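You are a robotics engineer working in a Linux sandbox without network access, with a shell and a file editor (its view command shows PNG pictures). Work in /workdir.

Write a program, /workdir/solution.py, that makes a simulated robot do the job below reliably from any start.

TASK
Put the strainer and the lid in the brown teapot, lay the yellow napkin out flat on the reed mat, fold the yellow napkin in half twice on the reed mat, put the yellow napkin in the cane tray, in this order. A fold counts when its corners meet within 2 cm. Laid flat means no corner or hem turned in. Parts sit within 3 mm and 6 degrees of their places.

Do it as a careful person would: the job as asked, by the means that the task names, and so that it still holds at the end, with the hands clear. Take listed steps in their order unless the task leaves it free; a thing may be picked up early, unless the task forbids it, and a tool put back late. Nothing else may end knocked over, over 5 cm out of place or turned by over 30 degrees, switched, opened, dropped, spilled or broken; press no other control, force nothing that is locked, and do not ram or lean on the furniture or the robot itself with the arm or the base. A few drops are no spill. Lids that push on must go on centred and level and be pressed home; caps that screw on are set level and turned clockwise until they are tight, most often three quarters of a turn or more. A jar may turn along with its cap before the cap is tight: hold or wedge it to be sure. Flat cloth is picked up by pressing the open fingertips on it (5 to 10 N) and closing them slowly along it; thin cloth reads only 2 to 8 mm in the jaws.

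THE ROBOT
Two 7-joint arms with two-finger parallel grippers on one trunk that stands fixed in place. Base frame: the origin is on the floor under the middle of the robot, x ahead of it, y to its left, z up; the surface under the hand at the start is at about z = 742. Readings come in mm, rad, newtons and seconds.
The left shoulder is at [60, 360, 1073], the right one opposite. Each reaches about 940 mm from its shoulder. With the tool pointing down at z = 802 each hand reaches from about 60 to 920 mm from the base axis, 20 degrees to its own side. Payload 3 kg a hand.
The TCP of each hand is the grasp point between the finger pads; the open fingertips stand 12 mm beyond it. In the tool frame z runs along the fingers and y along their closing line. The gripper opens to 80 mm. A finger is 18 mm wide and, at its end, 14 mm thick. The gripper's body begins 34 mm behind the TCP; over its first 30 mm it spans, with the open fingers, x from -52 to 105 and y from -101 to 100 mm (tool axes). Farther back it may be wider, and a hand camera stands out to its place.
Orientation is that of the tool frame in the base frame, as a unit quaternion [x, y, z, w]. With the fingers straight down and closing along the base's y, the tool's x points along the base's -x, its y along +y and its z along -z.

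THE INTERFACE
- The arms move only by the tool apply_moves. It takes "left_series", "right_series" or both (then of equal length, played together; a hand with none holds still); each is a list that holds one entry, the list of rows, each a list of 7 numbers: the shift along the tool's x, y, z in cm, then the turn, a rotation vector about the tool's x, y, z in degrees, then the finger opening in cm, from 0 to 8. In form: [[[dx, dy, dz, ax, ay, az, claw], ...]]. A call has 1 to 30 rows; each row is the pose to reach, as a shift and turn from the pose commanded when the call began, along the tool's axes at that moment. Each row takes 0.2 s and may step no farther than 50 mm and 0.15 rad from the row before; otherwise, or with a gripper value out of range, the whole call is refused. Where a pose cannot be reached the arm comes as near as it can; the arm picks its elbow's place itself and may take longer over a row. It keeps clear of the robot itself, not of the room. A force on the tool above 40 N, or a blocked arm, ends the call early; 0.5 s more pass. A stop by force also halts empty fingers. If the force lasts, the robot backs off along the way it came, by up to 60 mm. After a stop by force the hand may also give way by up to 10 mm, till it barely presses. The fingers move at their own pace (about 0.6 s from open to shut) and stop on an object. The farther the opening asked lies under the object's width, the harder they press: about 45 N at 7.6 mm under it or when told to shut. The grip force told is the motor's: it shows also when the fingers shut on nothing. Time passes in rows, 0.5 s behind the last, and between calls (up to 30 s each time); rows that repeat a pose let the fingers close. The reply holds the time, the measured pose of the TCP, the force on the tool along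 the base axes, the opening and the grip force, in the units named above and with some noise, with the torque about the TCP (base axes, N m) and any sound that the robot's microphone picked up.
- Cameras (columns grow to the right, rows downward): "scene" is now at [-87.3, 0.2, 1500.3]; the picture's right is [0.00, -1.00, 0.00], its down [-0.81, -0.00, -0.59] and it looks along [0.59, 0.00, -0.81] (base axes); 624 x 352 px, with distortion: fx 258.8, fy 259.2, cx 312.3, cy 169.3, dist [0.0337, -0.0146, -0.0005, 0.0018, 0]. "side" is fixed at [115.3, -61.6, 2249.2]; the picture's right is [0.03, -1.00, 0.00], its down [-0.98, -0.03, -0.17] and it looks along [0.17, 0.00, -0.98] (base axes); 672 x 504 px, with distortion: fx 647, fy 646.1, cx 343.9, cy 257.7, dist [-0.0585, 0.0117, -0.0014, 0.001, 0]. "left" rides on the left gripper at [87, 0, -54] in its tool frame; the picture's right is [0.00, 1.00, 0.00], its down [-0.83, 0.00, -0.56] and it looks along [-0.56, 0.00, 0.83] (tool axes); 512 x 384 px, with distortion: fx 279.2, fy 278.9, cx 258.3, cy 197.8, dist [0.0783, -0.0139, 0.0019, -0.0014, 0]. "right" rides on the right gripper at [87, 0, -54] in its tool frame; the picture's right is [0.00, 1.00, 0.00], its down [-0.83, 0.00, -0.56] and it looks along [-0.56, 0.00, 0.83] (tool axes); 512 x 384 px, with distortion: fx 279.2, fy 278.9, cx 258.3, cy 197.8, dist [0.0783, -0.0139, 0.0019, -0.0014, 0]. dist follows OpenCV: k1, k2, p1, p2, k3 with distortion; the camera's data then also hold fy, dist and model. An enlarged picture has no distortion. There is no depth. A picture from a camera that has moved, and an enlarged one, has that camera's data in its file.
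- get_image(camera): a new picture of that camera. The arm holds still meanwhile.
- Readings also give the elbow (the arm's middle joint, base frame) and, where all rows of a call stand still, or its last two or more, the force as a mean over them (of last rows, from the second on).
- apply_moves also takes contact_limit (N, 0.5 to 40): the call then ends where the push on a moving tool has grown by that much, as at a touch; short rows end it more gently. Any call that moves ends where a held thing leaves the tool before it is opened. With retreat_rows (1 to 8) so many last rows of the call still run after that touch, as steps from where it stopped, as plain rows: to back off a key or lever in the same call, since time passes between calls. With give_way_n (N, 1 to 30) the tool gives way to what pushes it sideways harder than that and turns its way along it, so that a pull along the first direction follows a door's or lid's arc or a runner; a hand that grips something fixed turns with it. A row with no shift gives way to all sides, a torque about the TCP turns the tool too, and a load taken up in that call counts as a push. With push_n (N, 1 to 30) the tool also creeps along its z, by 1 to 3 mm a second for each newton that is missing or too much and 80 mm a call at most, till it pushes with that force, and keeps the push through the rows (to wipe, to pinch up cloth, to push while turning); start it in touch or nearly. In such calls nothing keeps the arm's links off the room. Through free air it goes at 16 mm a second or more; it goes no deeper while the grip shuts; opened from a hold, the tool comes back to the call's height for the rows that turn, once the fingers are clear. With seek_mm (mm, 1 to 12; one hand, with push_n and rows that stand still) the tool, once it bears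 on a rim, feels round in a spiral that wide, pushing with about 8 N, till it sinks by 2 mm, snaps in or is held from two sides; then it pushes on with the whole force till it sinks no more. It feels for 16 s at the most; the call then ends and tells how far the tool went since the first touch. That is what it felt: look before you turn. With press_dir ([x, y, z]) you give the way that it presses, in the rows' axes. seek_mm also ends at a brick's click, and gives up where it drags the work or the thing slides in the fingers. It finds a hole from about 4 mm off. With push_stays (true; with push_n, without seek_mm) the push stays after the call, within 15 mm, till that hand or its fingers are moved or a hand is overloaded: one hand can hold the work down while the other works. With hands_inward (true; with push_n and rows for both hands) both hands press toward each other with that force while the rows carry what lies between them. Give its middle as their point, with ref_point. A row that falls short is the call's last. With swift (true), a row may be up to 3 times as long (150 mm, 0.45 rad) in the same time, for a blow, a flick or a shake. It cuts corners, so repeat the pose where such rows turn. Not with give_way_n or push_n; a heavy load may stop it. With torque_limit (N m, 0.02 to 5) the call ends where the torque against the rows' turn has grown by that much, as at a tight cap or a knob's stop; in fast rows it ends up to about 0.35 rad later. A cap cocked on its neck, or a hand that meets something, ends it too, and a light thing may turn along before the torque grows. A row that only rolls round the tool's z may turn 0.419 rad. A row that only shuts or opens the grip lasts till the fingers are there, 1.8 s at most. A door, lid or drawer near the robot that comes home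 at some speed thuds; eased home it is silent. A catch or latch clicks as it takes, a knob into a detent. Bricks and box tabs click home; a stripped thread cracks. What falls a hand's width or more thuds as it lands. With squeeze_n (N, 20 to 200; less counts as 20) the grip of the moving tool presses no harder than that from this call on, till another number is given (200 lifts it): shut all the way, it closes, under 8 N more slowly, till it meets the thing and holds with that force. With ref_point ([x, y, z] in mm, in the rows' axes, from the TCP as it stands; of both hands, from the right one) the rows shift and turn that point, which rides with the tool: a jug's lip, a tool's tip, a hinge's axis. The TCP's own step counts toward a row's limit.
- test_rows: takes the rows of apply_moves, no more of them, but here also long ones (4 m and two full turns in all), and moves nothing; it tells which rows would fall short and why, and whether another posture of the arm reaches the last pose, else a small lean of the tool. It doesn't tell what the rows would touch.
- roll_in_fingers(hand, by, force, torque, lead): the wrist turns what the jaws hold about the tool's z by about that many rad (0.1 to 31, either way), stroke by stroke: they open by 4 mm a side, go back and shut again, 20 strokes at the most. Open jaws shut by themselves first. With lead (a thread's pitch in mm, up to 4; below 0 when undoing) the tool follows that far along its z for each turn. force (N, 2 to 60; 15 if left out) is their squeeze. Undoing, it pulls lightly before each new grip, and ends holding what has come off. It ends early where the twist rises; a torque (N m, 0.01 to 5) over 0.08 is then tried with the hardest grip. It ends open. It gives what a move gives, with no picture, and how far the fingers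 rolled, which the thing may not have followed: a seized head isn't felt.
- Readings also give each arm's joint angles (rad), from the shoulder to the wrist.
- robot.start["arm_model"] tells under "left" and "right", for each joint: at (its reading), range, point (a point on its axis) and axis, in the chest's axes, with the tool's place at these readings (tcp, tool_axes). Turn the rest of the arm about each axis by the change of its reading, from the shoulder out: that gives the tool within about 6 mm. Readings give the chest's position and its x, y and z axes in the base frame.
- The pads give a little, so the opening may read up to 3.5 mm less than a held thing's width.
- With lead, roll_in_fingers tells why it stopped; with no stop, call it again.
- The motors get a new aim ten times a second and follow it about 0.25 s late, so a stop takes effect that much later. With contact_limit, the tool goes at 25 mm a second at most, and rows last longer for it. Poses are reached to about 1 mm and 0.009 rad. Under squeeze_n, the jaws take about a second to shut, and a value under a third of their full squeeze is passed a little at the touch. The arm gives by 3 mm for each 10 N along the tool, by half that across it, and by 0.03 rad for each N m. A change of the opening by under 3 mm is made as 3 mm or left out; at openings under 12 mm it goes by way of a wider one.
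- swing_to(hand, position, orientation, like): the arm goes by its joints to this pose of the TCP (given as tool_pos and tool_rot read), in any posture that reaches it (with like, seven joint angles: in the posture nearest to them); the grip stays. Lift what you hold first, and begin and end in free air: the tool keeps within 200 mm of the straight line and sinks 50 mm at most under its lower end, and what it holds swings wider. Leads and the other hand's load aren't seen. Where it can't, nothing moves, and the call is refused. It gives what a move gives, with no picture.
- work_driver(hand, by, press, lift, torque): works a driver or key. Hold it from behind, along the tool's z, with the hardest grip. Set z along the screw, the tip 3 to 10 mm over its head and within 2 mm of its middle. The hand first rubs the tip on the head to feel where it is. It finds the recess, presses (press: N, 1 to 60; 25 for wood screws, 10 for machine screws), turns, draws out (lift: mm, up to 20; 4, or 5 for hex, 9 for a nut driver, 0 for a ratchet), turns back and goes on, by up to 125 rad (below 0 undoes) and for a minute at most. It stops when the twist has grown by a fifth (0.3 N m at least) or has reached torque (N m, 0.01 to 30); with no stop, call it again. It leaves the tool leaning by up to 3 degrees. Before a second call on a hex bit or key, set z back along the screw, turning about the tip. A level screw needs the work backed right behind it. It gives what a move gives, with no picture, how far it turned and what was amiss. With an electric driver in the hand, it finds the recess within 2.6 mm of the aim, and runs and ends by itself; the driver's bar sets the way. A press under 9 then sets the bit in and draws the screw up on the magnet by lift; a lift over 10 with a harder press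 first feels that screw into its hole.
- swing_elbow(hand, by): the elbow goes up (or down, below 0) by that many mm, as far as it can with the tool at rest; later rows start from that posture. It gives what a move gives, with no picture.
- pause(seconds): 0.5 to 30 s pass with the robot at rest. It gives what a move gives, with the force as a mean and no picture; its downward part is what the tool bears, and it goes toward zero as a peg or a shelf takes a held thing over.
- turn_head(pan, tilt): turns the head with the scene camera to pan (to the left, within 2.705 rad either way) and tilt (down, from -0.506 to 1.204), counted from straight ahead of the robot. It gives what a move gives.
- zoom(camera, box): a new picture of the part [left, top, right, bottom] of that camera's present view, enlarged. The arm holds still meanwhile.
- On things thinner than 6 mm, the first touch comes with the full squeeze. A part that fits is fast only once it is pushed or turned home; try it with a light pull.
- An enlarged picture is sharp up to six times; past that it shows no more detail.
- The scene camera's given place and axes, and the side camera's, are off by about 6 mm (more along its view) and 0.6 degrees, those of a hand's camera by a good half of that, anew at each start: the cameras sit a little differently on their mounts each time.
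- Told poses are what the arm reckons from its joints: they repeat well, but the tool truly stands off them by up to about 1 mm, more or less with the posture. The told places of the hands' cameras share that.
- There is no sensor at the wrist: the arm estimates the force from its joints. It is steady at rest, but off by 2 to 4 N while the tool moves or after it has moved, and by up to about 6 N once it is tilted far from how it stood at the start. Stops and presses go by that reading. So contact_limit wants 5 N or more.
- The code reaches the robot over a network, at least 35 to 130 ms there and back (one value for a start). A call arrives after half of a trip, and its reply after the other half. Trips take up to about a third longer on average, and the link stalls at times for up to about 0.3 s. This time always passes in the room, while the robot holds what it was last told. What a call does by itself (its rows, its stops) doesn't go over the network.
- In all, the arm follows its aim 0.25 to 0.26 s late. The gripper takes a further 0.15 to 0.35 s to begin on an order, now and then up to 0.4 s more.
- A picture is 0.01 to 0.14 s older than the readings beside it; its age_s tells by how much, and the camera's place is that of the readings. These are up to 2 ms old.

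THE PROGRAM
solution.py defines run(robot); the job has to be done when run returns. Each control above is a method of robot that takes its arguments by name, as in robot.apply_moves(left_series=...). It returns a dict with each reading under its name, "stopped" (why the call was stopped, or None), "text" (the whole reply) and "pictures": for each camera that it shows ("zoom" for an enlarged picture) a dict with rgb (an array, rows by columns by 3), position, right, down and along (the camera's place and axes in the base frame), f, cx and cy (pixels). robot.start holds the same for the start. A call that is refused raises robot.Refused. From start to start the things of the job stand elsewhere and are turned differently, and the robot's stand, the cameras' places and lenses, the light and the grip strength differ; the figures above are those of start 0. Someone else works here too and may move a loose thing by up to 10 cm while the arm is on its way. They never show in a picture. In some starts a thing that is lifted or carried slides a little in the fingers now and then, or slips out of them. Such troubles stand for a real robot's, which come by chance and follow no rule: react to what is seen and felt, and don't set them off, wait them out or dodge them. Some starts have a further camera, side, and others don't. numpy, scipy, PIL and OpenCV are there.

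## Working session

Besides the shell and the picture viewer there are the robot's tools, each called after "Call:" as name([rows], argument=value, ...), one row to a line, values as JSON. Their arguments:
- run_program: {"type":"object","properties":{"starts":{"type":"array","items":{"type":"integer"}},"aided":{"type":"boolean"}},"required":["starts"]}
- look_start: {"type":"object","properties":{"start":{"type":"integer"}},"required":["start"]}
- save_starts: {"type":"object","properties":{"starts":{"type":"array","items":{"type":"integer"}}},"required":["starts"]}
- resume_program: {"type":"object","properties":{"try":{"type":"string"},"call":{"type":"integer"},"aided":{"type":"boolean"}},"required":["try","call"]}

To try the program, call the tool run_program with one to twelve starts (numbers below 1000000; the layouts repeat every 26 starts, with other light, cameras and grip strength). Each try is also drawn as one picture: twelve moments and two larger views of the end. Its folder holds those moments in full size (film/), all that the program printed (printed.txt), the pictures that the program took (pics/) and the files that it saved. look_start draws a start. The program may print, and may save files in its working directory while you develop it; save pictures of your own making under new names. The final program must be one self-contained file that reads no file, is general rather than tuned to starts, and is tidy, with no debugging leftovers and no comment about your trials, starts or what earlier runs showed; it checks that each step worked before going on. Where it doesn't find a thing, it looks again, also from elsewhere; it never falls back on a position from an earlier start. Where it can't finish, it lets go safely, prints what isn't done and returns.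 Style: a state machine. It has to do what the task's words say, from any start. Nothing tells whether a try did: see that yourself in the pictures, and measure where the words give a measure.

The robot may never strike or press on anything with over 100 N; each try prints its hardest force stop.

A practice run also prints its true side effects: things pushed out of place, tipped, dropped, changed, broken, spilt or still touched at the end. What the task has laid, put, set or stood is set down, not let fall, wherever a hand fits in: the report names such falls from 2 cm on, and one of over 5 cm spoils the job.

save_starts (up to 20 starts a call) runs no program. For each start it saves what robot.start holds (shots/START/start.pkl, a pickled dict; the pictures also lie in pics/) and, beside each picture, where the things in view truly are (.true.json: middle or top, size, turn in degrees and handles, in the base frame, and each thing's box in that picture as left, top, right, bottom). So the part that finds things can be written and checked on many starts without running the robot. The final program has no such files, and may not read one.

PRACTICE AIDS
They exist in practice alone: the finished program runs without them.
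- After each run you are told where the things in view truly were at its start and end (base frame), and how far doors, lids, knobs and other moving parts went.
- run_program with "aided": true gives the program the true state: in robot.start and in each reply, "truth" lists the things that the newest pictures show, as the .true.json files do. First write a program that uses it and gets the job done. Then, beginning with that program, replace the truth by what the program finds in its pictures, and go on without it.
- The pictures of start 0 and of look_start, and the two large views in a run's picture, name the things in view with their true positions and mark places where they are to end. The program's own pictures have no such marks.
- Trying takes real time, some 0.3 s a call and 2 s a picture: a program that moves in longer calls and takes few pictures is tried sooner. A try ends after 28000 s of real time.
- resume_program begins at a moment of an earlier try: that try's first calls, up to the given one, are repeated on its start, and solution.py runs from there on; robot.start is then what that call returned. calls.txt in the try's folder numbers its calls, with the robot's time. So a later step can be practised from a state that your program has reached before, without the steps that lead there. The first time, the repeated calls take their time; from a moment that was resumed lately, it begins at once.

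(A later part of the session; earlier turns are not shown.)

```bash
cd /workdir; wc -l dev/*.py; cat tools/mk.sh; ls tools runs | head -150
```

```text
    77 dev/base0.py
    14 dev/d_draw.py
   182 dev/d_job.py
    36 dev/d_log.py
    21 dev/d_resume.py
    78 dev/d_trace.py
    24 dev/e1.py
    21 dev/e2.py
    99 dev/e3.py
    23 dev/e4.py
   120 dev/e5.py
   205 dev/e6.py
   295 dev/p_cloth.py
   294 dev/p_core.py
   162 dev/p_eyes.py
   183 dev/p_fold.py
     4 dev/p_head.py
    61 dev/p_job.py
   153 dev/p_outline.py
   112 dev/p_shapes.py
   160 dev/p_teapot.py
    51 dev/t1.py
    21 dev/x1.py
    26 dev/x2.py
    24 dev/x3.py
    24 dev/x4.py
    33 dev/x5.py
  2503 total
#!/bin/bash
# mk.sh            clean build;   mk.sh LIMIT [extra.py]   development build
cd /workdir/dev; cat p_head.py p_core.py p_shapes.py p_outline.py p_eyes.py p_teapot.py p_cloth.py p_fold.py p_job.py > ../solution.py
if [ -n "$1" ]; then cat d_trace.py >> ../solution.py; echo "LIMIT=$1" >> ../solution.py; fi
if [ -n "$2" ]; then cat $2 >> ../solution.py; fi
python3 -m py_compile ../solution.py && wc -l ../solution.py
runs:
003_start0
004_start0
004_start1
004_start3
004_start4
004_start7
004_start9
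005_start0
005_start1
005_start3
005_start4
006_start0
006_start1
006_start10
006_start11
006_start3
006_start5
006_start7
006_start8
006_start9
007_start9
008_start0
008_start1
008_start10
008_start11
008_start13
008_start19
008_start2
008_start3
008_start4
008_start5
008_start7
008_start9
009_start0
009_start1
009_start10
009_start11
009_start13
009_start19
009_start2
009_start3
009_start4
009_start5
009_start7
009_start9
010_start3
011_start3
012_start3
013_start3
014_start19
015_start19
016_start0
016_start11
016_start12
016_start14
016_start15
016_start2
016_start25
016_start5

tools:
b.sh
common.py
ex.py
fake.py
mk.sh
mont.py
ov2.py
overview.py
plans.py
rows.py
```

```bash
cd /workdir; cat dev/p_head.py dev/p_core.py
```

```text
"""Puts the strainer and the lid in the teapot, lays the napkin out flat, folds it twice and stows it in the tray.

Lengths are in mm and angles in degrees, in the robot's base frame. Job at the end of the file is the state machine.
"""
import copy
from collections import Counter, namedtuple

import cv2
import numpy as np
from scipy.ndimage import gaussian_filter1d, maximum_filter1d
from scipy.optimize import least_squares
from scipy.spatial.transform import Rotation

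HANDS = ("left", "right")
SIDE = {"left": 1.0, "right": -1.0}
UP = np.array([0.0, 0.0, 1.0])
FINGERS_DOWN = np.diag([-1.0, 1.0, -1.0])
FINGERTIP = 12.0          # mm from the TCP to the end of the fingers
FINGER_WIDTH = 18.0
WRIST_BACK, WRIST_SIDE = 207.0, 88.0
ARM_SPAN = 702.0          # shoulder to wrist, a little short of the stretched arm
SAFE_HEIGHT = 890.0       # the fingers pass over everything on the table

# A stop on a hand's way. None keeps a value; step is the length of a row in mm.
To = namedtuple("To", "position rotation claw step", defaults=(None, None, None, 45.0))


# ---------------------------------------------------------------- geometry

def unit(v):
    v = np.asarray(v, float)
    return v / max(np.linalg.norm(v), 1e-9)


def dist(a, b):
    return float(np.linalg.norm(np.asarray(a, float) - np.asarray(b, float)))


def heading(v):
    return float(np.degrees(np.arctan2(v[1], v[0])))


def along(degrees):
    return np.array([np.cos(np.radians(degrees)), np.sin(np.radians(degrees))])


def wrap(degrees):
    return (degrees + 180.0) % 360.0 - 180.0


def across(v):
    """The plane vector turned a quarter to the left."""
    return np.array([-v[1], v[0]], float)


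def at(xy, z):
    return np.array([xy[0], xy[1], z], float)


def turn(axis, degrees):
    return Rotation.from_rotvec(unit(axis) * np.radians(degrees)).as_matrix()


def tool(yaw, tilt=0.0):
    """Fingers down, the camera behind them as seen along yaw; tilt swings the fingers toward yaw."""
    return turn(UP, yaw) @ turn([0, -1, 0], tilt) @ FINGERS_DOWN


def fingertip_drop(rotation, claw):
    """How far the lowest edge of the fingertips lies under the TCP."""
    return float(np.abs(rotation[2]) @ [FINGER_WIDTH / 2, claw / 2 + 7, FINGERTIP])


def other(hand):
    return HANDS[hand == "left"]


def yaw_of(rotation):
    q = Rotation.from_matrix(rotation @ FINGERS_DOWN).as_quat()
    return wrap(2 * np.degrees(np.arctan2(q[2], q[3])))


# ---------------------------------------------------------------- arms

class Arms:
    """Moves the two hands through poses given in the base frame."""

    def __init__(self, robot):
        self.robot = robot
        self.reading = dict(robot.start)
        self.aim = {h: self.pose(h) for h in HANDS}
        self.claw = {h: min(self.opening(h), 80.0) if self.grip(h) < 3 else 0.0 for h in HANDS}
        chest = np.array(robot.start["chest position"])
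        self.shoulder = {h: chest + robot.start["arm_model"][h]["point"][0] for h in HANDS}

    def pose(self, hand):
        return (np.array(self.reading[hand + "_tool_pos"], float),
                Rotation.from_quat(self.reading[hand + "_tool_rot"]).as_matrix())

    def opening(self, hand):
        return self.reading[hand + "_opening"]

    def grip(self, hand):
        return self.reading[hand + "_grasp_force"]

    def force(self, hand):
        return np.array(self.reading[hand + "_ft_force"], float)

    def call(self, name, **arguments):
        reply = getattr(self.robot, name)(**arguments)
        self.reading.update(reply)
        return reply

    def bearing(self, hand, point):
        return heading(np.asarray(point)[:2] - self.shoulder[hand][:2])

    def spare(self, hand, position, rotation):
        """How many mm of reach the arm has left at this pose."""
        axis = rotation[:, 2]
        d = position - WRIST_BACK * axis - self.shoulder[hand]
        lengthwise = d @ axis
        return ARM_SPAN - np.hypot(lengthwise, np.linalg.norm(d - lengthwise * axis) - WRIST_SIDE)

    def leaned(self, hand, position, rotation):
        """The rotation, with the fingers swung outward as far as it takes to reach the position."""
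        hinge = at(-across(along(self.bearing(hand, position))), 0)
        options = [turn(hinge, a) @ rotation for a in range(0, 61, 3)]
        spare = [self.spare(hand, position, r) for r in options]
        return next((r for r, s in zip(options, spare) if s >= 0), options[int(np.argmax(spare))])

    def roll(self, hand, position, yaw):
        """How far the wrist is rolled from the middle of its range."""
        return wrap(yaw - self.bearing(hand, position) + 45 * SIDE[hand])

    def rows(self, hand, poses):
        p0, r0 = self.aim[hand]
        return [[float(v) for v in (*(r0.T @ (p - p0) / 10),
                                    *Rotation.from_matrix(r0.T @ r).as_rotvec(degrees=True), claw / 10)]
                for p, r, claw in poses]

    def unwound(self, hand, position, rotation):
        """A pose as six numbers that blend without taking the wrist through its end stop."""
        yaw = yaw_of(rotation)
        lean = Rotation.from_matrix(turn(UP, -yaw) @ rotation @ FINGERS_DOWN).as_rotvec(degrees=True)
        yaw = self.roll(hand, position, yaw) + self.bearing(hand, position) - 45 * SIDE[hand]
        return np.r_[position, yaw, lean[:2]]

    def trace(self, ways):
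        """Cuts the ways of the hands into rows of equal number."""
        now = {h: To(*self.aim[h], self.claw[h]) for h in ways}
        poses = {h: [] for h in ways}
        for k in range(max(map(len, ways.values()))):
            ends, count = {}, 1
            for h, way in ways.items():
                goal = To(*(old if new is None else new for old, new in zip(now[h], way[min(k, len(way) - 1)])))
                ends[h] = self.unwound(h, *now[h][:2]), self.unwound(h, *goal[:2])
                change = ends[h][1] - ends[h][0]
                count = max(count, int(np.ceil(np.linalg.norm(change[:3]) / goal.step)),
                            int(np.ceil((abs(change[3]) + np.linalg.norm(change[4:])) / 8.4)))
                now[h] = goal
            for h in ways:
                for v in np.linspace(*ends[h], count + 1)[1:]:
                    lean = Rotation.from_rotvec([v[4], v[5], 0], degrees=True).as_matrix()
                    poses[h].append((v[:3], turn(UP, v[3]) @ lean @ FINGERS_DOWN, now[h].claw))
        return poses

    def move(self, ways, rest=0, **options):
        """Plays the ways together. True if every hand got to the end of its way."""
        poses = {h: p + p[-1:] * rest for h, p in self.trace(ways).items()}
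        for first in range(0, len(next(iter(poses.values()))), 30):
            part = {h: p[first:first + 30] for h, p in poses.items()}
            reply = self.call("apply_moves", **{h + "_series": [self.rows(h, p)] for h, p in part.items()}, **options)
            arrived = not reply["stopped"]
            for h, p in part.items():
                position, rotation, self.claw[h] = p[-1]
                off = dist(self.pose(h)[0], position) > 8 or \
                    Rotation.from_matrix(rotation.T @ self.pose(h)[1]).magnitude() > 0.06
                if "push_n" in options or reply["stopped"] or off:
                    self.aim[h] = self.pose(h)
                    arrived &= "push_n" in options or not off
                else:
                    self.aim[h] = (position, rotation)
            if not arrived:
                return False
        return True

    def clear(self, ways):
        """True if the hands can go these ways without falling short."""
        series = {}
        for h, poses in self.trace(ways).items():
            picked = np.linspace(len(poses) - 1, 0, min(len(poses), 30)).round().astype(int)[::-1]
            series[h + "_series"] = [self.rows(h, [poses[k] for k in picked])]
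        try:
            return not any("fall short" in key for key in self.robot.test_rows(**series))
        except self.robot.Refused:
            return False

    def swing(self, hand, position, rotation, **options):
        try:
            self.call("swing_to", hand=hand, position=position.tolist(),
                      orientation=Rotation.from_matrix(rotation).as_quat().tolist(), **options)
        except self.robot.Refused:
            return False
        self.aim[hand] = self.pose(hand)
        return True

    def unwind(self, hand):
        """Brings a twisted upper arm back into the plane of the arm, with the tool left where it is."""
        joints = [float(j) for j in self.reading[hand + "_joint angles"]]
        if abs(joints[2]) > 0.55 and self.aim[hand][0][2] > SAFE_HEIGHT + 30:
            joints[0] = -SIDE[hand] * float(np.radians(self.bearing(hand, self.aim[hand][0])))
            joints[2] = joints[4] = 0.0
            self.swing(hand, *self.aim[hand], like=joints)

    def travel(self, goals):
        """Lifts the hands off the work and apart, and takes them to their goals in free air."""
        gap = (self.aim["left"][0] - self.aim["right"][0])[:2]
        apart = at(unit(gap), 0) * max(340 - np.linalg.norm(gap), 0) / 2
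        ways = {h: [To(self.raised(h, 790), step=30), To(self.raised(h, SAFE_HEIGHT) + SIDE[h] * apart), goal]
                for h, goal in goals.items()}
        arrived = self.move(ways, rest=1)
        for hand in sorted(goals, key=lambda h: -SIDE[h] * goals[h].position[1]):
            self.unwind(hand)
            if not (arrived or self.move({hand: [To(self.raised(hand, SAFE_HEIGHT + 50)), goals[hand]]}, rest=1)):
                self.swing(hand, *goals[hand][:2])
        return all(dist(self.aim[h][0], goal.position) < 10 for h, goal in goals.items())

    def settle(self, hand):
        """Takes up what the hand is off its aim."""
        self.move({hand: [To(2 * self.aim[hand][0] - self.pose(hand)[0])]})

    def shifted(self, hand, by):
        return self.aim[hand][0] + np.asarray(by, float)

    def raised(self, hand, z):
        """Straight above the hand, no lower than z."""
        return at(self.aim[hand][0], max(self.aim[hand][0][2], z))


# ---------------------------------------------------------------- cameras

class View:
    """A picture with its camera."""

    def __init__(self, picture):
        self.rgb = np.ascontiguousarray(picture["rgb"])
        self.position = np.array(picture["position"], float)
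        self.axes = np.array([picture[k] for k in ("right", "down", "along")], float)
        self.focal = np.array([picture["f"], picture.get("fy", picture["f"])], float)
        self.centre = np.array([picture["cx"], picture["cy"]], float)
        self.distortion = np.array(picture.get("dist", np.zeros(5)), float)
        self.size = np.array(self.rgb.shape[1::-1], float)

    def remounted(self, error):
        """The same view from a camera that is shifted (mm) and turned (degrees) along its own axes."""
        view = copy.copy(self)
        view.position = self.position + error[:3] @ self.axes
        view.axes = Rotation.from_rotvec(error[3:], degrees=True).as_matrix() @ self.axes
        return view

    def pixels(self, points):
        local = (np.asarray(points, float) - self.position) @ self.axes.T
        depth = np.maximum(local[..., 2], 1e-3)
        x, y = np.clip(local[..., 0] / depth, -2, 2), np.clip(local[..., 1] / depth, -2, 2)
        k1, k2, p1, p2, k3 = self.distortion
        r = np.minimum(x * x + y * y, 3.0)
        gain = 1 + r * (k1 + r * (k2 + r * k3))
        return np.stack([x * gain + 2 * p1 * x * y + p2 * (r + 2 * x * x),
                         y * gain + 2 * p2 * x * y + p1 * (r + 2 * y * y)], -1) * self.focal + self.centre

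    def rays(self, pixels):
        flat = (np.asarray(pixels, float).reshape(-1, 2) - self.centre) / self.focal
        flat = cv2.undistortPoints(flat[:, None], np.eye(3), self.distortion)[:, 0]
        return np.c_[flat, np.ones(len(flat))] @ self.axes

    def on_plane(self, pixels, z):
        rays = self.rays(pixels)
        return self.position[:2] + rays[:, :2] * ((z - self.position[2]) / rays[:, 2])[:, None]


class Plan:
    """A view drawn onto a level plane: rows run along the base's x, columns along its y."""

    def __init__(self, view, middle, half, z, scale=1.0):
        self.origin = np.asarray(middle, float)[:2] - half
        self.scale = scale
        count = np.ceil(2 * np.broadcast_to(half, 2) / scale).astype(int)
        grid = np.stack(np.meshgrid(np.arange(count[0]), np.arange(count[1]), indexing="ij"), -1)
        self.grid = self.origin + grid * scale
        uv = view.pixels(np.dstack([self.grid, np.full(count, z)])).astype(np.float32)
        self.seen = ((uv > 1) & (uv < view.size - 2)).all(-1)
        self.rgb = cv2.remap(view.rgb, uv[..., 0], uv[..., 1], cv2.INTER_LINEAR)

    def points(self, pixels):
        return self.origin + np.asarray(pixels, float)[..., ::-1] * self.scale

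    def pixels(self, points):
        return ((np.asarray(points, float)[..., :2] - self.origin) / self.scale)[..., ::-1]
```

```bash
cd /workdir; cat dev/p_shapes.py dev/p_outline.py
```

```text
# ---------------------------------------------------------------- seeing rigid things

# A level edge: points about its middle, their outward normals, and a shade that rises across it.
Shape = namedtuple("Shape", "points normals shade")


def blueness(rgb):
    rgb = rgb.astype(np.float32)
    return (rgb[..., 2] - rgb[..., 0]) / (rgb.mean() + 10)


def brightness(rgb):
    return np.sqrt(rgb.astype(np.float32).mean(-1) / (rgb.mean() + 10)).astype(np.float32)


def not_brown(rgb):
    light = np.log(rgb.astype(np.float32) + 8)
    return 2 * (light[..., 1] - light[..., 0])


def circle(radius, shade):
    normals = along(np.arange(0, 360, 4.0)).T
    return Shape(radius * normals, normals, shade)


def rectangle(size, shade):
    normals = along(np.repeat([0, 90, 180, 270], 40)).T
    slide = np.tile(np.linspace(-0.85, 0.85, 40), 4)[:, None] * normals[:, ::-1]
    return Shape((normals + slide) * size / 2, normals, shade)


def turned(shape, yaw):
    rotation = turn(UP, yaw)[:2, :2]
    return Shape(shape.points @ rotation.T, shape.normals @ rotation.T, shape.shade)


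def match(plan, shape):
    """For each place in the plan, the share of the shape's edge that is seen when it is put there."""
    slope = np.array(np.gradient(cv2.GaussianBlur(shape.shade(plan.rgb), (0, 0), 1.0)))
    slope *= cv2.erode(plan.seen.astype(np.uint8), np.ones((5, 5))) / (np.linalg.norm(slope, axis=0) + 0.04)
    cells = np.round(shape.points / plan.scale).astype(int)
    half = np.abs(cells).max()
    kernels = np.zeros((2, 2 * half + 1, 2 * half + 1), np.float32)
    for kernel, part in zip(kernels, shape.normals.T):
        np.add.at(kernel, tuple((cells + half).T), part / len(cells))
    return sum(cv2.filter2D(s, -1, k, borderType=cv2.BORDER_CONSTANT) for s, k in zip(slope, kernels))


def best_place(plan, score):
    return plan.points(np.unravel_index(score.argmax(), score.shape)[::-1]), float(score.max())


def edge_pixels(view, shape, middle, reach):
    """Where the shade rises most within reach of each point of the shape: the pixels and whose they are."""
    steps = np.linspace(-reach, reach, 41)
    probes = middle[:2] + shape.points[:, None] + steps[:, None] * shape.normals[:, None]
    uv = view.pixels(np.dstack([probes, np.full(probes.shape[:2], middle[2])])).astype(np.float32)
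    rise = gaussian_filter1d(cv2.remap(shape.shade(view.rgb), uv[..., 0], uv[..., 1], cv2.INTER_LINEAR), 2.0, order=1)
    rise *= ((uv > 1) & (uv < view.size - 2)).all((1, 2))[:, None]
    top = rise.max(1)
    index = np.flatnonzero((top > 0.3 * np.percentile(top, 85)) & (top > 0) & (np.abs(rise.argmax(1) - 20) < 18))
    weight = np.maximum(rise[index] - 0.7 * top[index, None], 0) * (np.abs(np.arange(41) - rise[index].argmax(1)[:, None]) < 7)
    return (uv[index] * weight[..., None]).sum(1) / weight.sum(1)[:, None], index


def edge_misses(view, pixels, shape, index, middle):
    return ((view.on_plane(pixels, middle[2]) - middle[:2] - shape.points[index]) * shape.normals[index]).sum(1)


def fit_circle(view, shape, middle, give):
    """The circle's middle, its height free by about give mm, and the share of its edge that fits."""
    guess = middle = np.array(middle, float)
    for reach in (5.0, 2.5):
        pixels, index = edge_pixels(view, shape, middle, reach)
        if len(index) < 12:
            return middle, 0.0
        fit = least_squares(lambda m: np.r_[edge_misses(view, pixels, shape, index, m), (m[2] - guess[2]) / give],
                            middle, loss="cauchy", f_scale=0.5)
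        middle = fit.x
    return middle, float((np.abs(fit.fun[:-1]) < 0.8).sum() / len(shape.points))


def find_rectangle(view, shape, near, half, yaws):
    """The middle and yaw of the rectangle, and the share of its edge that is seen."""
    plan = Plan(view, near, half, near[2], 5.0)
    (middle, share), yaw = max(((best_place(plan, match(plan, turned(shape, yaw))), yaw) for yaw in yaws),
                               key=lambda found: found[0][1])
    return at(middle, near[2]), yaw, share


def calibrate(views, shape, middle, yaw):
    """Fits the mat's place and the mounting errors of both hand cameras to the mat's edges in all views."""
    likely = np.r_[np.tile([2.5, 2.5, 4.5, 0.22, 0.22, 0.22], 2), np.full(3 * len(views), 0.6)]

    def mounts(x):
        return {"left": x[3:9], "right": x[9:15]}

    def corrected(x):
        return [view.remounted(mounts(x)[hand] + np.r_[sway, 0, 0, 0])
                for (hand, view), sway in zip(views, x[15:].reshape(-1, 3))]

    def misses(x):
        return np.concatenate([edge_misses(view, pixels, turned(shape, x[2]), index, at(x, middle[2])) / 1.5
                               for view, (pixels, index) in zip(corrected(x), edges) if len(index)])

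    x = np.r_[middle[:2], yaw, np.zeros(len(likely))]
    for reach in (22.0, 7.0):
        edges = [edge_pixels(view, turned(shape, x[2]), at(x, middle[2]), reach) for view in corrected(x)]
        x = least_squares(lambda v: np.r_[np.arctan(misses(v)), v[3:] / likely], x).x
    return x[:2], mounts(x), float(np.mean(np.abs(misses(x)) < 0.7))


# ---------------------------------------------------------------- seeing the napkin

NAPKIN = 290.0
HEM_INSET = 28.0          # mm between a hem and the check line beside it


def tint(rgb):
    """Red over green and green over blue, as logarithms: shading drops out of both."""
    light = np.log(np.asarray(rgb, np.float32) + 4)
    return light[..., :2] - light[..., 1:]


def disc(radius):
    return cv2.getStructuringElement(cv2.MORPH_ELLIPSE, (2 * int(radius) + 1,) * 2)


def line_through(points):
    """A point of the line that fits best, and its direction from the first point to the last."""
    middle = points.mean(0)
    direction = np.linalg.svd(points - middle, full_matrices=False)[2][0]
    return middle, direction * np.sign(direction @ (points[-1] - points[0]))


def crossing(one, other):
    (p, d), (q, e) = one, other
    return p + d * ((q - p) @ across(e)) / (d @ across(e))


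class Corner:
    """A tip of the outline with the two stretches of edge that leave it, one point a millimetre."""

    def __init__(self, tip, legs, directions, checked):
        self.tip, self.legs, self.directions, self.checked = tip, legs, directions, checked
        self.inward = unit(directions[0] + directions[1])


class Outline:
    """The napkin in a plan: its edge (one point a millimetre, anticlockwise), check lines and corners."""

    def __init__(self, plan, white, on_cane):
        self.plan = plan
        red, yellow = np.moveaxis(cv2.GaussianBlur(tint(plan.rgb), (0, 0), 0.7) - white, -1, 0)
        pure = ((yellow > np.where(on_cane, 0.66, 0.56)) & (red > 0.03) & (red < 0.25) & plan.seen).astype(np.uint8)
        pure = cv2.morphologyEx(pure, cv2.MORPH_OPEN, disc(2 / plan.scale))
        cloth = np.where(on_cane, yellow > 0.58, (yellow + 2 * red > 0.55) & (yellow > 0.22))
        cloth &= plan.seen & (cv2.dilate(pure, disc(9 / plan.scale)) > 0)
        cloth = cv2.morphologyEx(cloth.astype(np.uint8), cv2.MORPH_CLOSE, disc(2 / plan.scale))
        rims = cv2.findContours(cloth, cv2.RETR_EXTERNAL, cv2.CHAIN_APPROX_NONE)[0]
        rim = max(rims, key=cv2.contourArea, default=None)
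        self.area = 0.0 if rim is None else cv2.contourArea(rim) * plan.scale ** 2
        self.found = self.area > 3000
        if not self.found:
            return
        self.mask = cv2.drawContours(np.zeros_like(cloth), [rim], -1, 1, -1)
        self.whole = bool(cv2.erode(plan.seen.astype(np.uint8), disc(3), borderValue=0)[self.mask > 0].all())
        self.middle = plan.points(np.argwhere(self.mask)[:, ::-1]).mean(0)
        self.lines = ((red - np.median(red[self.mask > 0])) * cv2.erode(self.mask, disc(2))).astype(np.float32)
        edge = gaussian_filter1d(plan.points(rim[:, 0]), 1.5, axis=0, mode="wrap")
        if cv2.contourArea(edge.astype(np.float32), True) < 0:
            edge = edge[::-1]
        edge = np.r_[edge, edge[:1]]
        walked = np.r_[0, np.cumsum(np.linalg.norm(np.diff(edge, axis=0), axis=1))]
        self.edge = np.stack([np.interp(np.arange(int(walked[-1])), walked, c) for c in edge.T], -1)
        self.corners = self.find_corners()

    def sample(self, image, points):
        uv = self.plan.pixels(points).astype(np.float32).reshape(-1, np.shape(points)[-2], 2)
        return cv2.remap(image, uv[..., 0], uv[..., 1], cv2.INTER_LINEAR).reshape(np.shape(points)[:-1])

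    def bends(self, reach):
        """The turn of the edge at each point, in degrees; positive where it juts out."""
        ahead, behind = np.roll(self.edge, -reach, 0) - self.edge, self.edge - np.roll(self.edge, reach, 0)
        return wrap(np.degrees(np.arctan2(ahead[:, 1], ahead[:, 0]) - np.arctan2(behind[:, 1], behind[:, 0])))

    def line_beside(self, start, direction, inward, length):
        """How plainly a check line runs beside this stretch of edge, as it does beside a hem."""
        steps, depths = np.arange(5.0, length, 2), np.arange(10, 46)
        best, inset = 0.0, 0
        for slant in np.linspace(-0.12, 0.12, 5):
            deep = depths[:, None] + slant * (steps - steps.mean())
            strips = [self.sample(self.lines, start + steps[:, None] * direction + (deep + shift)[..., None] * inward)
                      for shift in (-7, 0, 7)]
            crest = np.percentile(strips[1], 25, axis=1) - np.maximum(*(np.median(s, axis=1) for s in strips[::2]))
            if crest.max() > best:
                best, inset = crest.max(), depths[crest.argmax()]
        return best * np.interp(abs(inset - HEM_INSET), (5, 12), (1, 0))

    def find_corners(self):
        count, sharp, gentle = len(self.edge), self.bends(16), np.abs(self.bends(18))
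        corners = []
        for i in np.flatnonzero((sharp > 45) & (sharp >= maximum_filter1d(sharp, 31, mode="wrap"))):
            legs, lines = [], []
            for sign in (1, -1):
                index = (i + sign * np.arange(min(300, count // 2))) % count
                kink = gentle[index] * (np.arange(len(index)) > 26)
                first = int(np.argmax(kink > 24)) if (kink > 24).any() else len(index) - 1
                legs.append(self.edge[index[:first + int(np.argmax(kink[first:first + 22])) + 1]])
                lines.append(line_through(legs[-1][5:45]))
            directions = [line[1] for line in lines]
            square = abs(directions[0] @ directions[1]) < 0.35
            tip = crossing(*lines) if square else self.edge[i]
            checked = min(self.line_beside(tip, directions[k], directions[1 - k], min(len(legs[k]), 55)) for k in (0, 1))
            corners.append(Corner(tip, legs, directions, checked if square and dist(tip, self.edge[i]) < 10 else 0.0))
        return corners

    def tips(self):
        """The places on the edge where it juts out."""
        bends = self.bends(30)
        return np.flatnonzero((bends > 22) & (bends >= maximum_filter1d(bends, 41, mode="wrap")))

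    def hems(self):
        """For each point of the edge, whether it runs straight with a check line beside it."""
        count, straight = len(self.edge), np.abs(self.bends(24)) < 28
        plain = np.zeros(count, bool)
        for i in np.flatnonzero(straight)[::8]:
            index = np.arange(i - 22, i + 23) % count
            middle, direction = line_through(self.edge[index])
            plain[index] |= self.line_beside(middle - 25 * direction, direction, across(direction), 46) > 0.045
        return plain

    def box(self):
        """The middle of the smallest rectangle round it, and its short and long side as vectors."""
        points = cv2.boxPoints(cv2.minAreaRect(self.edge.astype(np.float32))).astype(float)
        return (points.mean(0), *sorted([points[1] - points[0], points[2] - points[1]], key=np.linalg.norm))

    def quad(self):
        """The four corners that the sides point to, anticlockwise, whatever became of the tips."""
        box = cv2.boxPoints(cv2.minAreaRect(self.edge.astype(np.float32))).astype(float)
        box = box[np.argsort([heading(p - self.middle) for p in box])]
        for _ in range(3):
            sides = []
            for a, b in zip(box, np.roll(box, -1, 0)):
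                direction = unit(b - a)
                share, off = (self.edge - a) @ direction / dist(a, b), (self.edge - a) @ across(direction)
                near = (np.abs(share - 0.5) < 0.33) & (np.abs(off) < 45)
                sides.append(line_through(self.edge[near][np.argsort(share[near])]) if near.sum() > 20 else (a, direction))
            box = np.array([crossing(sides[k - 1], sides[k]) for k in range(4)])
        return box

    def flaws(self, quad):
        """For each corner of the quad, about how many mm of cloth are missing there."""
        sides = np.linalg.norm(quad - np.roll(quad, 1, 0), axis=1)
        short = NAPKIN - 4 - np.minimum(sides, np.roll(sides, -1))
        unsure = [all(c.checked < 0.03 or dist(c.tip, point) > 15 for c in self.corners) for point in quad]
        return np.array([dist(point, self.nearest(point)) for point in quad]) + 0.6 * short.clip(0) + 6.0 * np.array(unsure)

    def inward(self, tip):
        return unit(self.edge[np.linalg.norm(self.edge - tip, axis=1) < 40].mean(0) - tip)

    def nearest(self, point):
        return self.edge[np.argmin(np.linalg.norm(self.edge - point, axis=1))]
```

```bash
cd /workdir; cat dev/p_eyes.py dev/p_teapot.py
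```

```text
# ---------------------------------------------------------------- the table and what stands on it

TABLE_Z, MAT_Z, TRAY_Z, TRAY_RIM_Z = 740.0, 742.0, 745.0, 760.0
MAT_HALF = 220.0
TRAY_SIZE = np.array([360.0, 220.0])
MAT = rectangle(np.full(2, 2 * MAT_HALF), blueness)
TRAY = rectangle(TRAY_SIZE, blueness)

# A round thing shows an edge this high over its foot, and is brown or not at the probe's radius.
Round = namedtuple("Round", "edge height probe brown")
MOUTH = Round(circle(26.2, brightness), 77.0, 30.0, True)
# A part is gripped this high over its foot, from this opening to this width; seated, its foot is at this z.
Part = namedtuple("Part", "name look height grip claw width seat")
STRAINER = Part("strainer", Round(circle(23.0, brightness), 55.0, 26.0, False), 57.0, 60.0, 80.0, 57.8, 780.0)
LID = Part("lid", Round(circle(30.3, not_brown), 9.0, 21.0, True), 33.0, 32.5, 50.0, 17.0, 830.0)


def find_round(view, thing, near, half, floor):
    """The foot of the round thing within half of near, or None; floor gives the height under a place."""
    plan = Plan(view, near, half + 36, floor(near) + thing.height, max(half / 220, 0.7))
    score = match(plan, thing.edge)
    for _ in range(4):
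        spot, share = best_place(plan, score)
        if share < 0.2:
            break
        score[np.linalg.norm(plan.grid - spot, axis=-1) < 15] = 0
        middle, share = fit_circle(view, thing.edge, at(spot, floor(spot) + thing.height), 0.1)
        ring = np.c_[middle[:2] + thing.probe * thing.edge.normals, np.full(len(thing.edge.normals), middle[2])]
        uv = np.clip(view.pixels(ring), 0, view.size - 1).astype(int)
        if share > 0.42 and (np.median(not_brown(view.rgb[uv[:, 1], uv[:, 0]])) < -0.5) == thing.brown:
            return middle - thing.height * UP
    return None


class Eyes:
    """Takes the hand cameras over the table and corrects their pictures."""

    SIGHT_LINE = unit([-0.41, 0.0, 0.91])  # in the tool frame, through a part of the picture clear of the fingers

    def __init__(self, arms):
        self.arms = arms
        self.errors = {camera: np.zeros(6) for camera in (*HANDS, "scene")}
        self.lens, self.mount = {}, {}
        for hand in HANDS:
            position, rotation = arms.pose(hand)
            self.lens[hand] = lens = View(arms.robot.start["pictures"][hand])
            self.mount[hand] = (lens.position - position) @ rotation, lens.axes @ rotation

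    def view(self, camera):
        return View(self.arms.call("get_image", camera=camera)["pictures"][camera]).remounted(self.errors[camera])

    def close_up(self, hand, middle, half):
        """An enlarged view of the square about the middle."""
        position, rotation = self.arms.pose(hand)
        lens = copy.copy(self.lens[hand])
        lens.position, lens.axes = position + rotation @ self.mount[hand][0], self.mount[hand][1] @ rotation.T
        uv = np.clip(lens.pixels(middle + half * np.array([[1, 1, 0], [1, -1, 0], [-1, 1, 0], [-1, -1, 0]])), 0, lens.size)
        if np.ptp(uv, axis=0).min() < 40:
            return self.view(hand)
        reply = self.arms.call("zoom", camera=hand, box=[int(v) for v in (*uv.min(0), *uv.max(0))])
        return View(reply["pictures"]["zoom"]).remounted(self.errors[hand])

    def station(self, hand, target, yaw, distance):
        """The pose from which the camera looks at the target as steeply as the arm allows."""
        hinge = at(-across(along(self.arms.bearing(hand, target))), 0)
        stops = []
        for lean in sorted(range(-24, 49, 3), key=abs):
            rotation = turn(hinge, lean) @ tool(yaw, -24)
            stops.append(To(target - rotation @ (self.mount[hand][0] + distance * self.SIGHT_LINE), rotation, 80.0))
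        return min(stops, key=lambda stop: max(abs(self.arms.spare(hand, *stop[:2]) - 125), 110))

    def parked(self, hand, clear_of):
        """A pose on the hand's own side, well away from that place."""
        return To(np.array([600.0, SIDE[hand] * max(440, SIDE[hand] * clear_of[1] + 430), 960.0]), tool(-30 * SIDE[hand]), 80.0)

    def go_over(self, target, hand=None, yaw=0.0, distance=430.0):
        """Brings a camera over the target and tells whose it is."""
        hand = hand or HANDS[int(target[1] < -30)]
        stop = self.station(hand, target, yaw, distance)
        self.arms.travel({hand: stop, other(hand): self.parked(other(hand), stop.position)})
        return hand


class Stuck(Exception):
    """The job cannot go on."""


class Table:
    """Where the mat, the tray and the teapot are."""

    def __init__(self, arms, eyes):
        self.arms, self.eyes = arms, eyes
        self.mat = self.tray = self.pot = None
        self.tray_yaw, self.white = 0.0, {}

    def find_mat(self):
        """Finds the mat, and by its edges and its colour sets the hand cameras right."""
        yaws = range(-12, 13, 3)
        for pan, tilt in ((None, None), (0.0, 0.85), (-0.4, 0.75), (0.4, 0.75)):
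            if pan is not None:
                self.arms.travel({h: self.eyes.parked(h, [0, 250 * SIDE[h]]) for h in HANDS})
                self.arms.call("turn_head", pan=pan, tilt=tilt)
            middle, _, share = find_rectangle(self.eyes.view("scene"), MAT, at([650, 0], MAT_Z), np.array([550, 750]), yaws)
            if share < 0.55:
                continue
            views = [(h, self.eyes.view(self.eyes.go_over(middle, h, yaw)))
                     for h, yaw in (("right", 0), ("right", 90), ("left", -90), ("left", 0))]
            middle, yaw, _ = find_rectangle(views[0][1], MAT, middle, 320, yaws)
            self.mat, errors, share = calibrate(views, MAT, middle, yaw)
            if share > 0.8:
                self.eyes.errors.update(errors)
                for hand, view in views:
                    plan = Plan(view, self.mat, 200, MAT_Z, 4.0)
                    self.white[hand] = np.median(tint(plan.rgb[plan.seen]), 0)
                return
        raise Stuck("the reed mat was not found")

    def find_tray(self):
        """Finds the cane tray beside the mat, and the teapot by its mouth or by what is in it."""
        for shift, yaw in (((0, -350), 0), ((70, -380), 90), ((-70, -480), 0)):
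            near = at(self.mat + shift, TRAY_RIM_Z)
            view = self.eyes.view(self.eyes.go_over(near, "right", yaw))
            middle, self.tray_yaw, share = find_rectangle(view, TRAY, near, 330, range(-30, 31, 3))
            self.tray = middle[:2]
            pot = self.pot_in(view, self.tray, 300)
            self.pot = self.pot if pot is None else pot
            if share > 0.4 and self.pot is not None:
                return
        raise Stuck("the cane tray with the teapot was not found")

    def pot_in(self, view, near, half):
        for thing, z in ((STRAINER.look, STRAINER.seat), (MOUTH, TRAY_Z)):
            foot = find_round(view, thing, near, half, lambda _: z)
            if foot is not None:
                return foot[:2]
        return None

    def in_tray(self, points, margin=0.0):
        local = (np.asarray(points)[..., :2] - self.tray) @ turn(UP, self.tray_yaw)[:2, :2]
        return (np.abs(local) < TRAY_SIZE / 2 + margin).all(-1)

    def on_mat(self, points, margin=0.0):
        return (np.abs(np.asarray(points)[..., :2] - self.mat) < MAT_HALF + margin).all(-1)

    def floor(self, spot):
        return MAT_Z if self.on_mat(spot, 8) else TRAY_Z if self.in_tray(spot) else TABLE_Z

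    def misses_pot(self, position, rotation):
        """True if the gripper's body keeps clear of the teapot."""
        x, y, _ = (at(self.pot, position[2] + 34) - position) @ rotation
        return position[2] > 850 or np.hypot(max(-52 - x, x - 105, 0), max(abs(y) - 101, 0)) > 98

    def places(self, first):
        """Where to look for a thing: where it was last, then all over the table."""
        shifts = ((80, 370), (0, 0), (0, -350), (250, 300), (-100, 430), (250, -100))
        return ([] if first is None else [first[:2]]) + [self.mat + shift for shift in shifts]

    def napkin_in(self, view, hand, near, half, scale=1.0):
        plan = Plan(view, near, half, self.floor(near) + 1, scale)
        return Outline(plan, self.white[hand], self.in_tray(plan.grid, 12))


# ---------------------------------------------------------------- the strainer and the lid

class TeapotStates:
    """The left hand fetches a part to the mat, the right hand seats it in the teapot."""

    LOW_CARRY = 12.0

    def find_part(self):
        self.count("finding the " + self.part.name, 10)
        for place in self.table.places(self.spot):
            hand = self.eyes.go_over(at(place, MAT_Z))
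            view = self.eyes.view(hand)
            self.spot = find_round(view, self.part.look, place, 330, self.table.floor)
            if self.spot is not None:
                self.note_clutter(view, hand, place)
                return self.pick_part
        raise Stuck(f"the {self.part.name} was not found standing on the table")

    def note_clutter(self, view, hand, place):
        """Notes what a carried part has to keep clear of, as (point, room, height)."""
        napkin = self.table.napkin_in(view, hand, place, 380, 2.0)
        lid = find_round(view, LID.look, place, 330, self.table.floor) if self.part is STRAINER else None
        if napkin.found:
            self.napkin_at = napkin.middle
            self.clutter["napkin"] = [(point, 45.0, 65.0) for point in napkin.edge[::15]]
        if lid is not None:
            self.clutter["lid"] = [(lid[:2], 85.0, LID.height)]

    def lift_over(self, points):
        """How high a part has to be carried along these points."""
        heights = [height for things in self.clutter.values() for point, room, height in things
                   if np.linalg.norm(points - point, axis=1).min() < room]
        return self.LOW_CARRY + max(heights + [TRAY_RIM_Z - TABLE_Z] * int(self.table.in_tray(points, 35).any()), default=0.0)

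    def grasp_point(self, spot, rotation):
        return spot + (self.part.grip - 6) * UP - 6 * rotation[:, 2] + 6 * rotation[2, 0] * rotation[:, 0]

    def choose_hand(self):
        """The right hand, held as the teapot needs it, if it reaches the part so; else the left."""
        rotation = self.arms.leaned("right", at(self.table.pot, 840), tool(90))
        if self.arms.spare("right", self.grasp_point(self.spot, rotation), rotation) > 0:
            return "right", rotation
        bearing = self.arms.bearing("left", self.spot)
        options = [tool(bearing)] + [tool(bearing - 180, -tilt) for tilt in range(4, 49, 2)]
        return "left", next((r for r in options if self.arms.spare("left", self.grasp_point(self.spot, r), r) > -6), options[-1])

    def pick_part(self):
        self.count("gripping the " + self.part.name, 14)
        arms, part = self.arms, self.part
        self.hand, rotation = hand, _ = self.choose_hand()
        hover, back = self.grasp_point(self.spot, rotation) - 75 * rotation[:, 2], -rotation[:, 2]
        above = To(at(hover, max(hover[2], SAFE_HEIGHT)), rotation, part.claw)
        arms.travel({hand: above, other(hand): self.eyes.parked(other(hand), self.spot)})
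        arms.move({hand: [To(hover)]}, rest=1)
        seen = self.see_part(hand, 75)
        if seen is None:
            return self.find_part
        moved, self.spot = dist(seen, self.spot), seen
        if moved > 25:
            return self.pick_part
        grasp = self.grasp_point(seen, rotation)
        arms.move({hand: [To(grasp + 30 * back, step=25)]})
        arrived = arms.move({hand: [To(grasp, step=5)]}, contact_limit=7)
        still = self.see_part(hand, 45)
        if arrived and still is not None and dist(still, seen) < 8:
            offset = seen - arms.pose(hand)[0]
            self.foot = offset - rotation[:, 1] * (offset @ rotation[:, 1])
            arms.move({hand: [To(claw=0.0), To()]}, squeeze_n=25)
            if self.holds_part():
                return self.seat_part if hand == "right" else self.set_part_on_mat
        self.let_part_go()
        return self.pick_part

    def see_part(self, hand, half):
        view = self.eyes.close_up(hand, self.spot + self.part.look.height * UP, half)
        return find_round(view, self.part.look, self.spot, half, self.table.floor)

    def holds_part(self):
        return abs(self.arms.opening(self.hand) - self.part.width) < 3

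    def let_part_go(self):
        position, rotation = self.arms.aim[self.hand]
        self.arms.move({self.hand: [To(claw=self.part.claw), To(), To(position - 70 * rotation[:, 2], step=25)]}, squeeze_n=200)

    def carry(self, *feet, step=45.0, **options):
        """Takes the part's foot through these points. True if it is still in the fingers."""
        self.arms.move({self.hand: [To(foot - self.foot, step=step) for foot in feet]}, **options)
        self.spot = self.arms.pose(self.hand)[0] + self.foot
        return self.holds_part()

    def part_slipped(self):
        self.arms.move({self.hand: [To(self.arms.shifted(self.hand, 50 * UP), step=25)]}, squeeze_n=200)
        return self.check_seat if dist(self.spot[:2], self.table.pot) < 90 else self.find_part

    def set_part_on_mat(self):
        """Puts the part down where both hands reach it."""
        def way(goal):
            return np.linspace(start[:2], goal, 25)

        start = self.spot
        goals = [self.table.mat + (x, y) for x in range(-150, 151, 30) for y in range(-60, 151, 30)]
        goal = min(goals, key=lambda g: dist(g, (590, -20)) + 3 * self.lift_over(way(g)) + 30 * self.lift_over(g[None]))
        height = TABLE_Z + self.lift_over(way(goal))
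        if not (self.carry(at(start[:2] + 5 * unit(goal - start[:2]), height), step=12)
                and self.carry(at(goal, height), at(goal, MAT_Z + 8))
                and self.carry(at(goal, MAT_Z - 5), step=4, contact_limit=5)):
            return self.part_slipped
        self.let_part_go()
        self.spot = at(goal, MAT_Z)
        return self.pick_part

    def seat_part(self):
        """Carries the part low to the teapot, looks at its mouth, and lowers the part until it bears."""
        part, table = self.part, self.table
        start, over = self.spot, (825.0 if part is STRAINER else STRAINER.seat + STRAINER.height) + 10
        gate = table.pot + unit(start[:2] - table.pot) * min(210, dist(start[:2], table.pot))
        low = TABLE_Z + self.lift_over(np.linspace(start[:2], gate, 25))
        if not (self.carry(at(start, low), step=12) and self.carry(at(gate, low), at(gate, over))):
            return self.part_slipped
        for nudge in (0.0, 3.5, -3.5):
            if not self.carry(at(table.pot + (0, 50), over), rest=1):
                return self.part_slipped
            pot = table.pot_in(self.eyes.close_up("right", at(table.pot, over - 12), 60), table.pot, 60)
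            if pot is None:
                break
            table.pot, aim = pot, pot + (0, nudge)
            if not self.carry(at(aim, over - 3), step=20):
                return self.part_slipped
            self.arms.settle("right")
            aim = self.arms.aim["right"][0] + self.foot
            if not self.carry(at(aim, part.seat - 6), step=5, contact_limit=6):
                return self.part_slipped
            if -4 < self.spot[2] - part.seat < (12 if part is STRAINER else 3.5):
                self.let_part_go()
                return self.check_seat
            if not self.carry(at(aim, over), step=12):
                return self.part_slipped
        return self.put_part_back if self.carry(at(gate, over)) else self.part_slipped

    def put_part_back(self):
        following = self.set_part_on_mat()
        self.table.find_tray()
        return following

    def check_seat(self):
        table = self.table
        view = self.eyes.close_up(self.eyes.go_over(at(table.pot, 840), "right", 90, 170), at(table.pot, 840), 70)
        ring = find_round(view, STRAINER.look, table.pot, 70, lambda _: STRAINER.seat)
        if self.part is STRAINER and ring is not None:
            table.pot, self.part = ring[:2], LID
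            self.spot = None
            self.clutter.pop("lid", None)
            self.done("put the strainer in the teapot")
            return self.find_part
        if self.part is LID and ring is None:
            self.done("put the lid on the teapot")
            return self.spread
        return self.find_part
```

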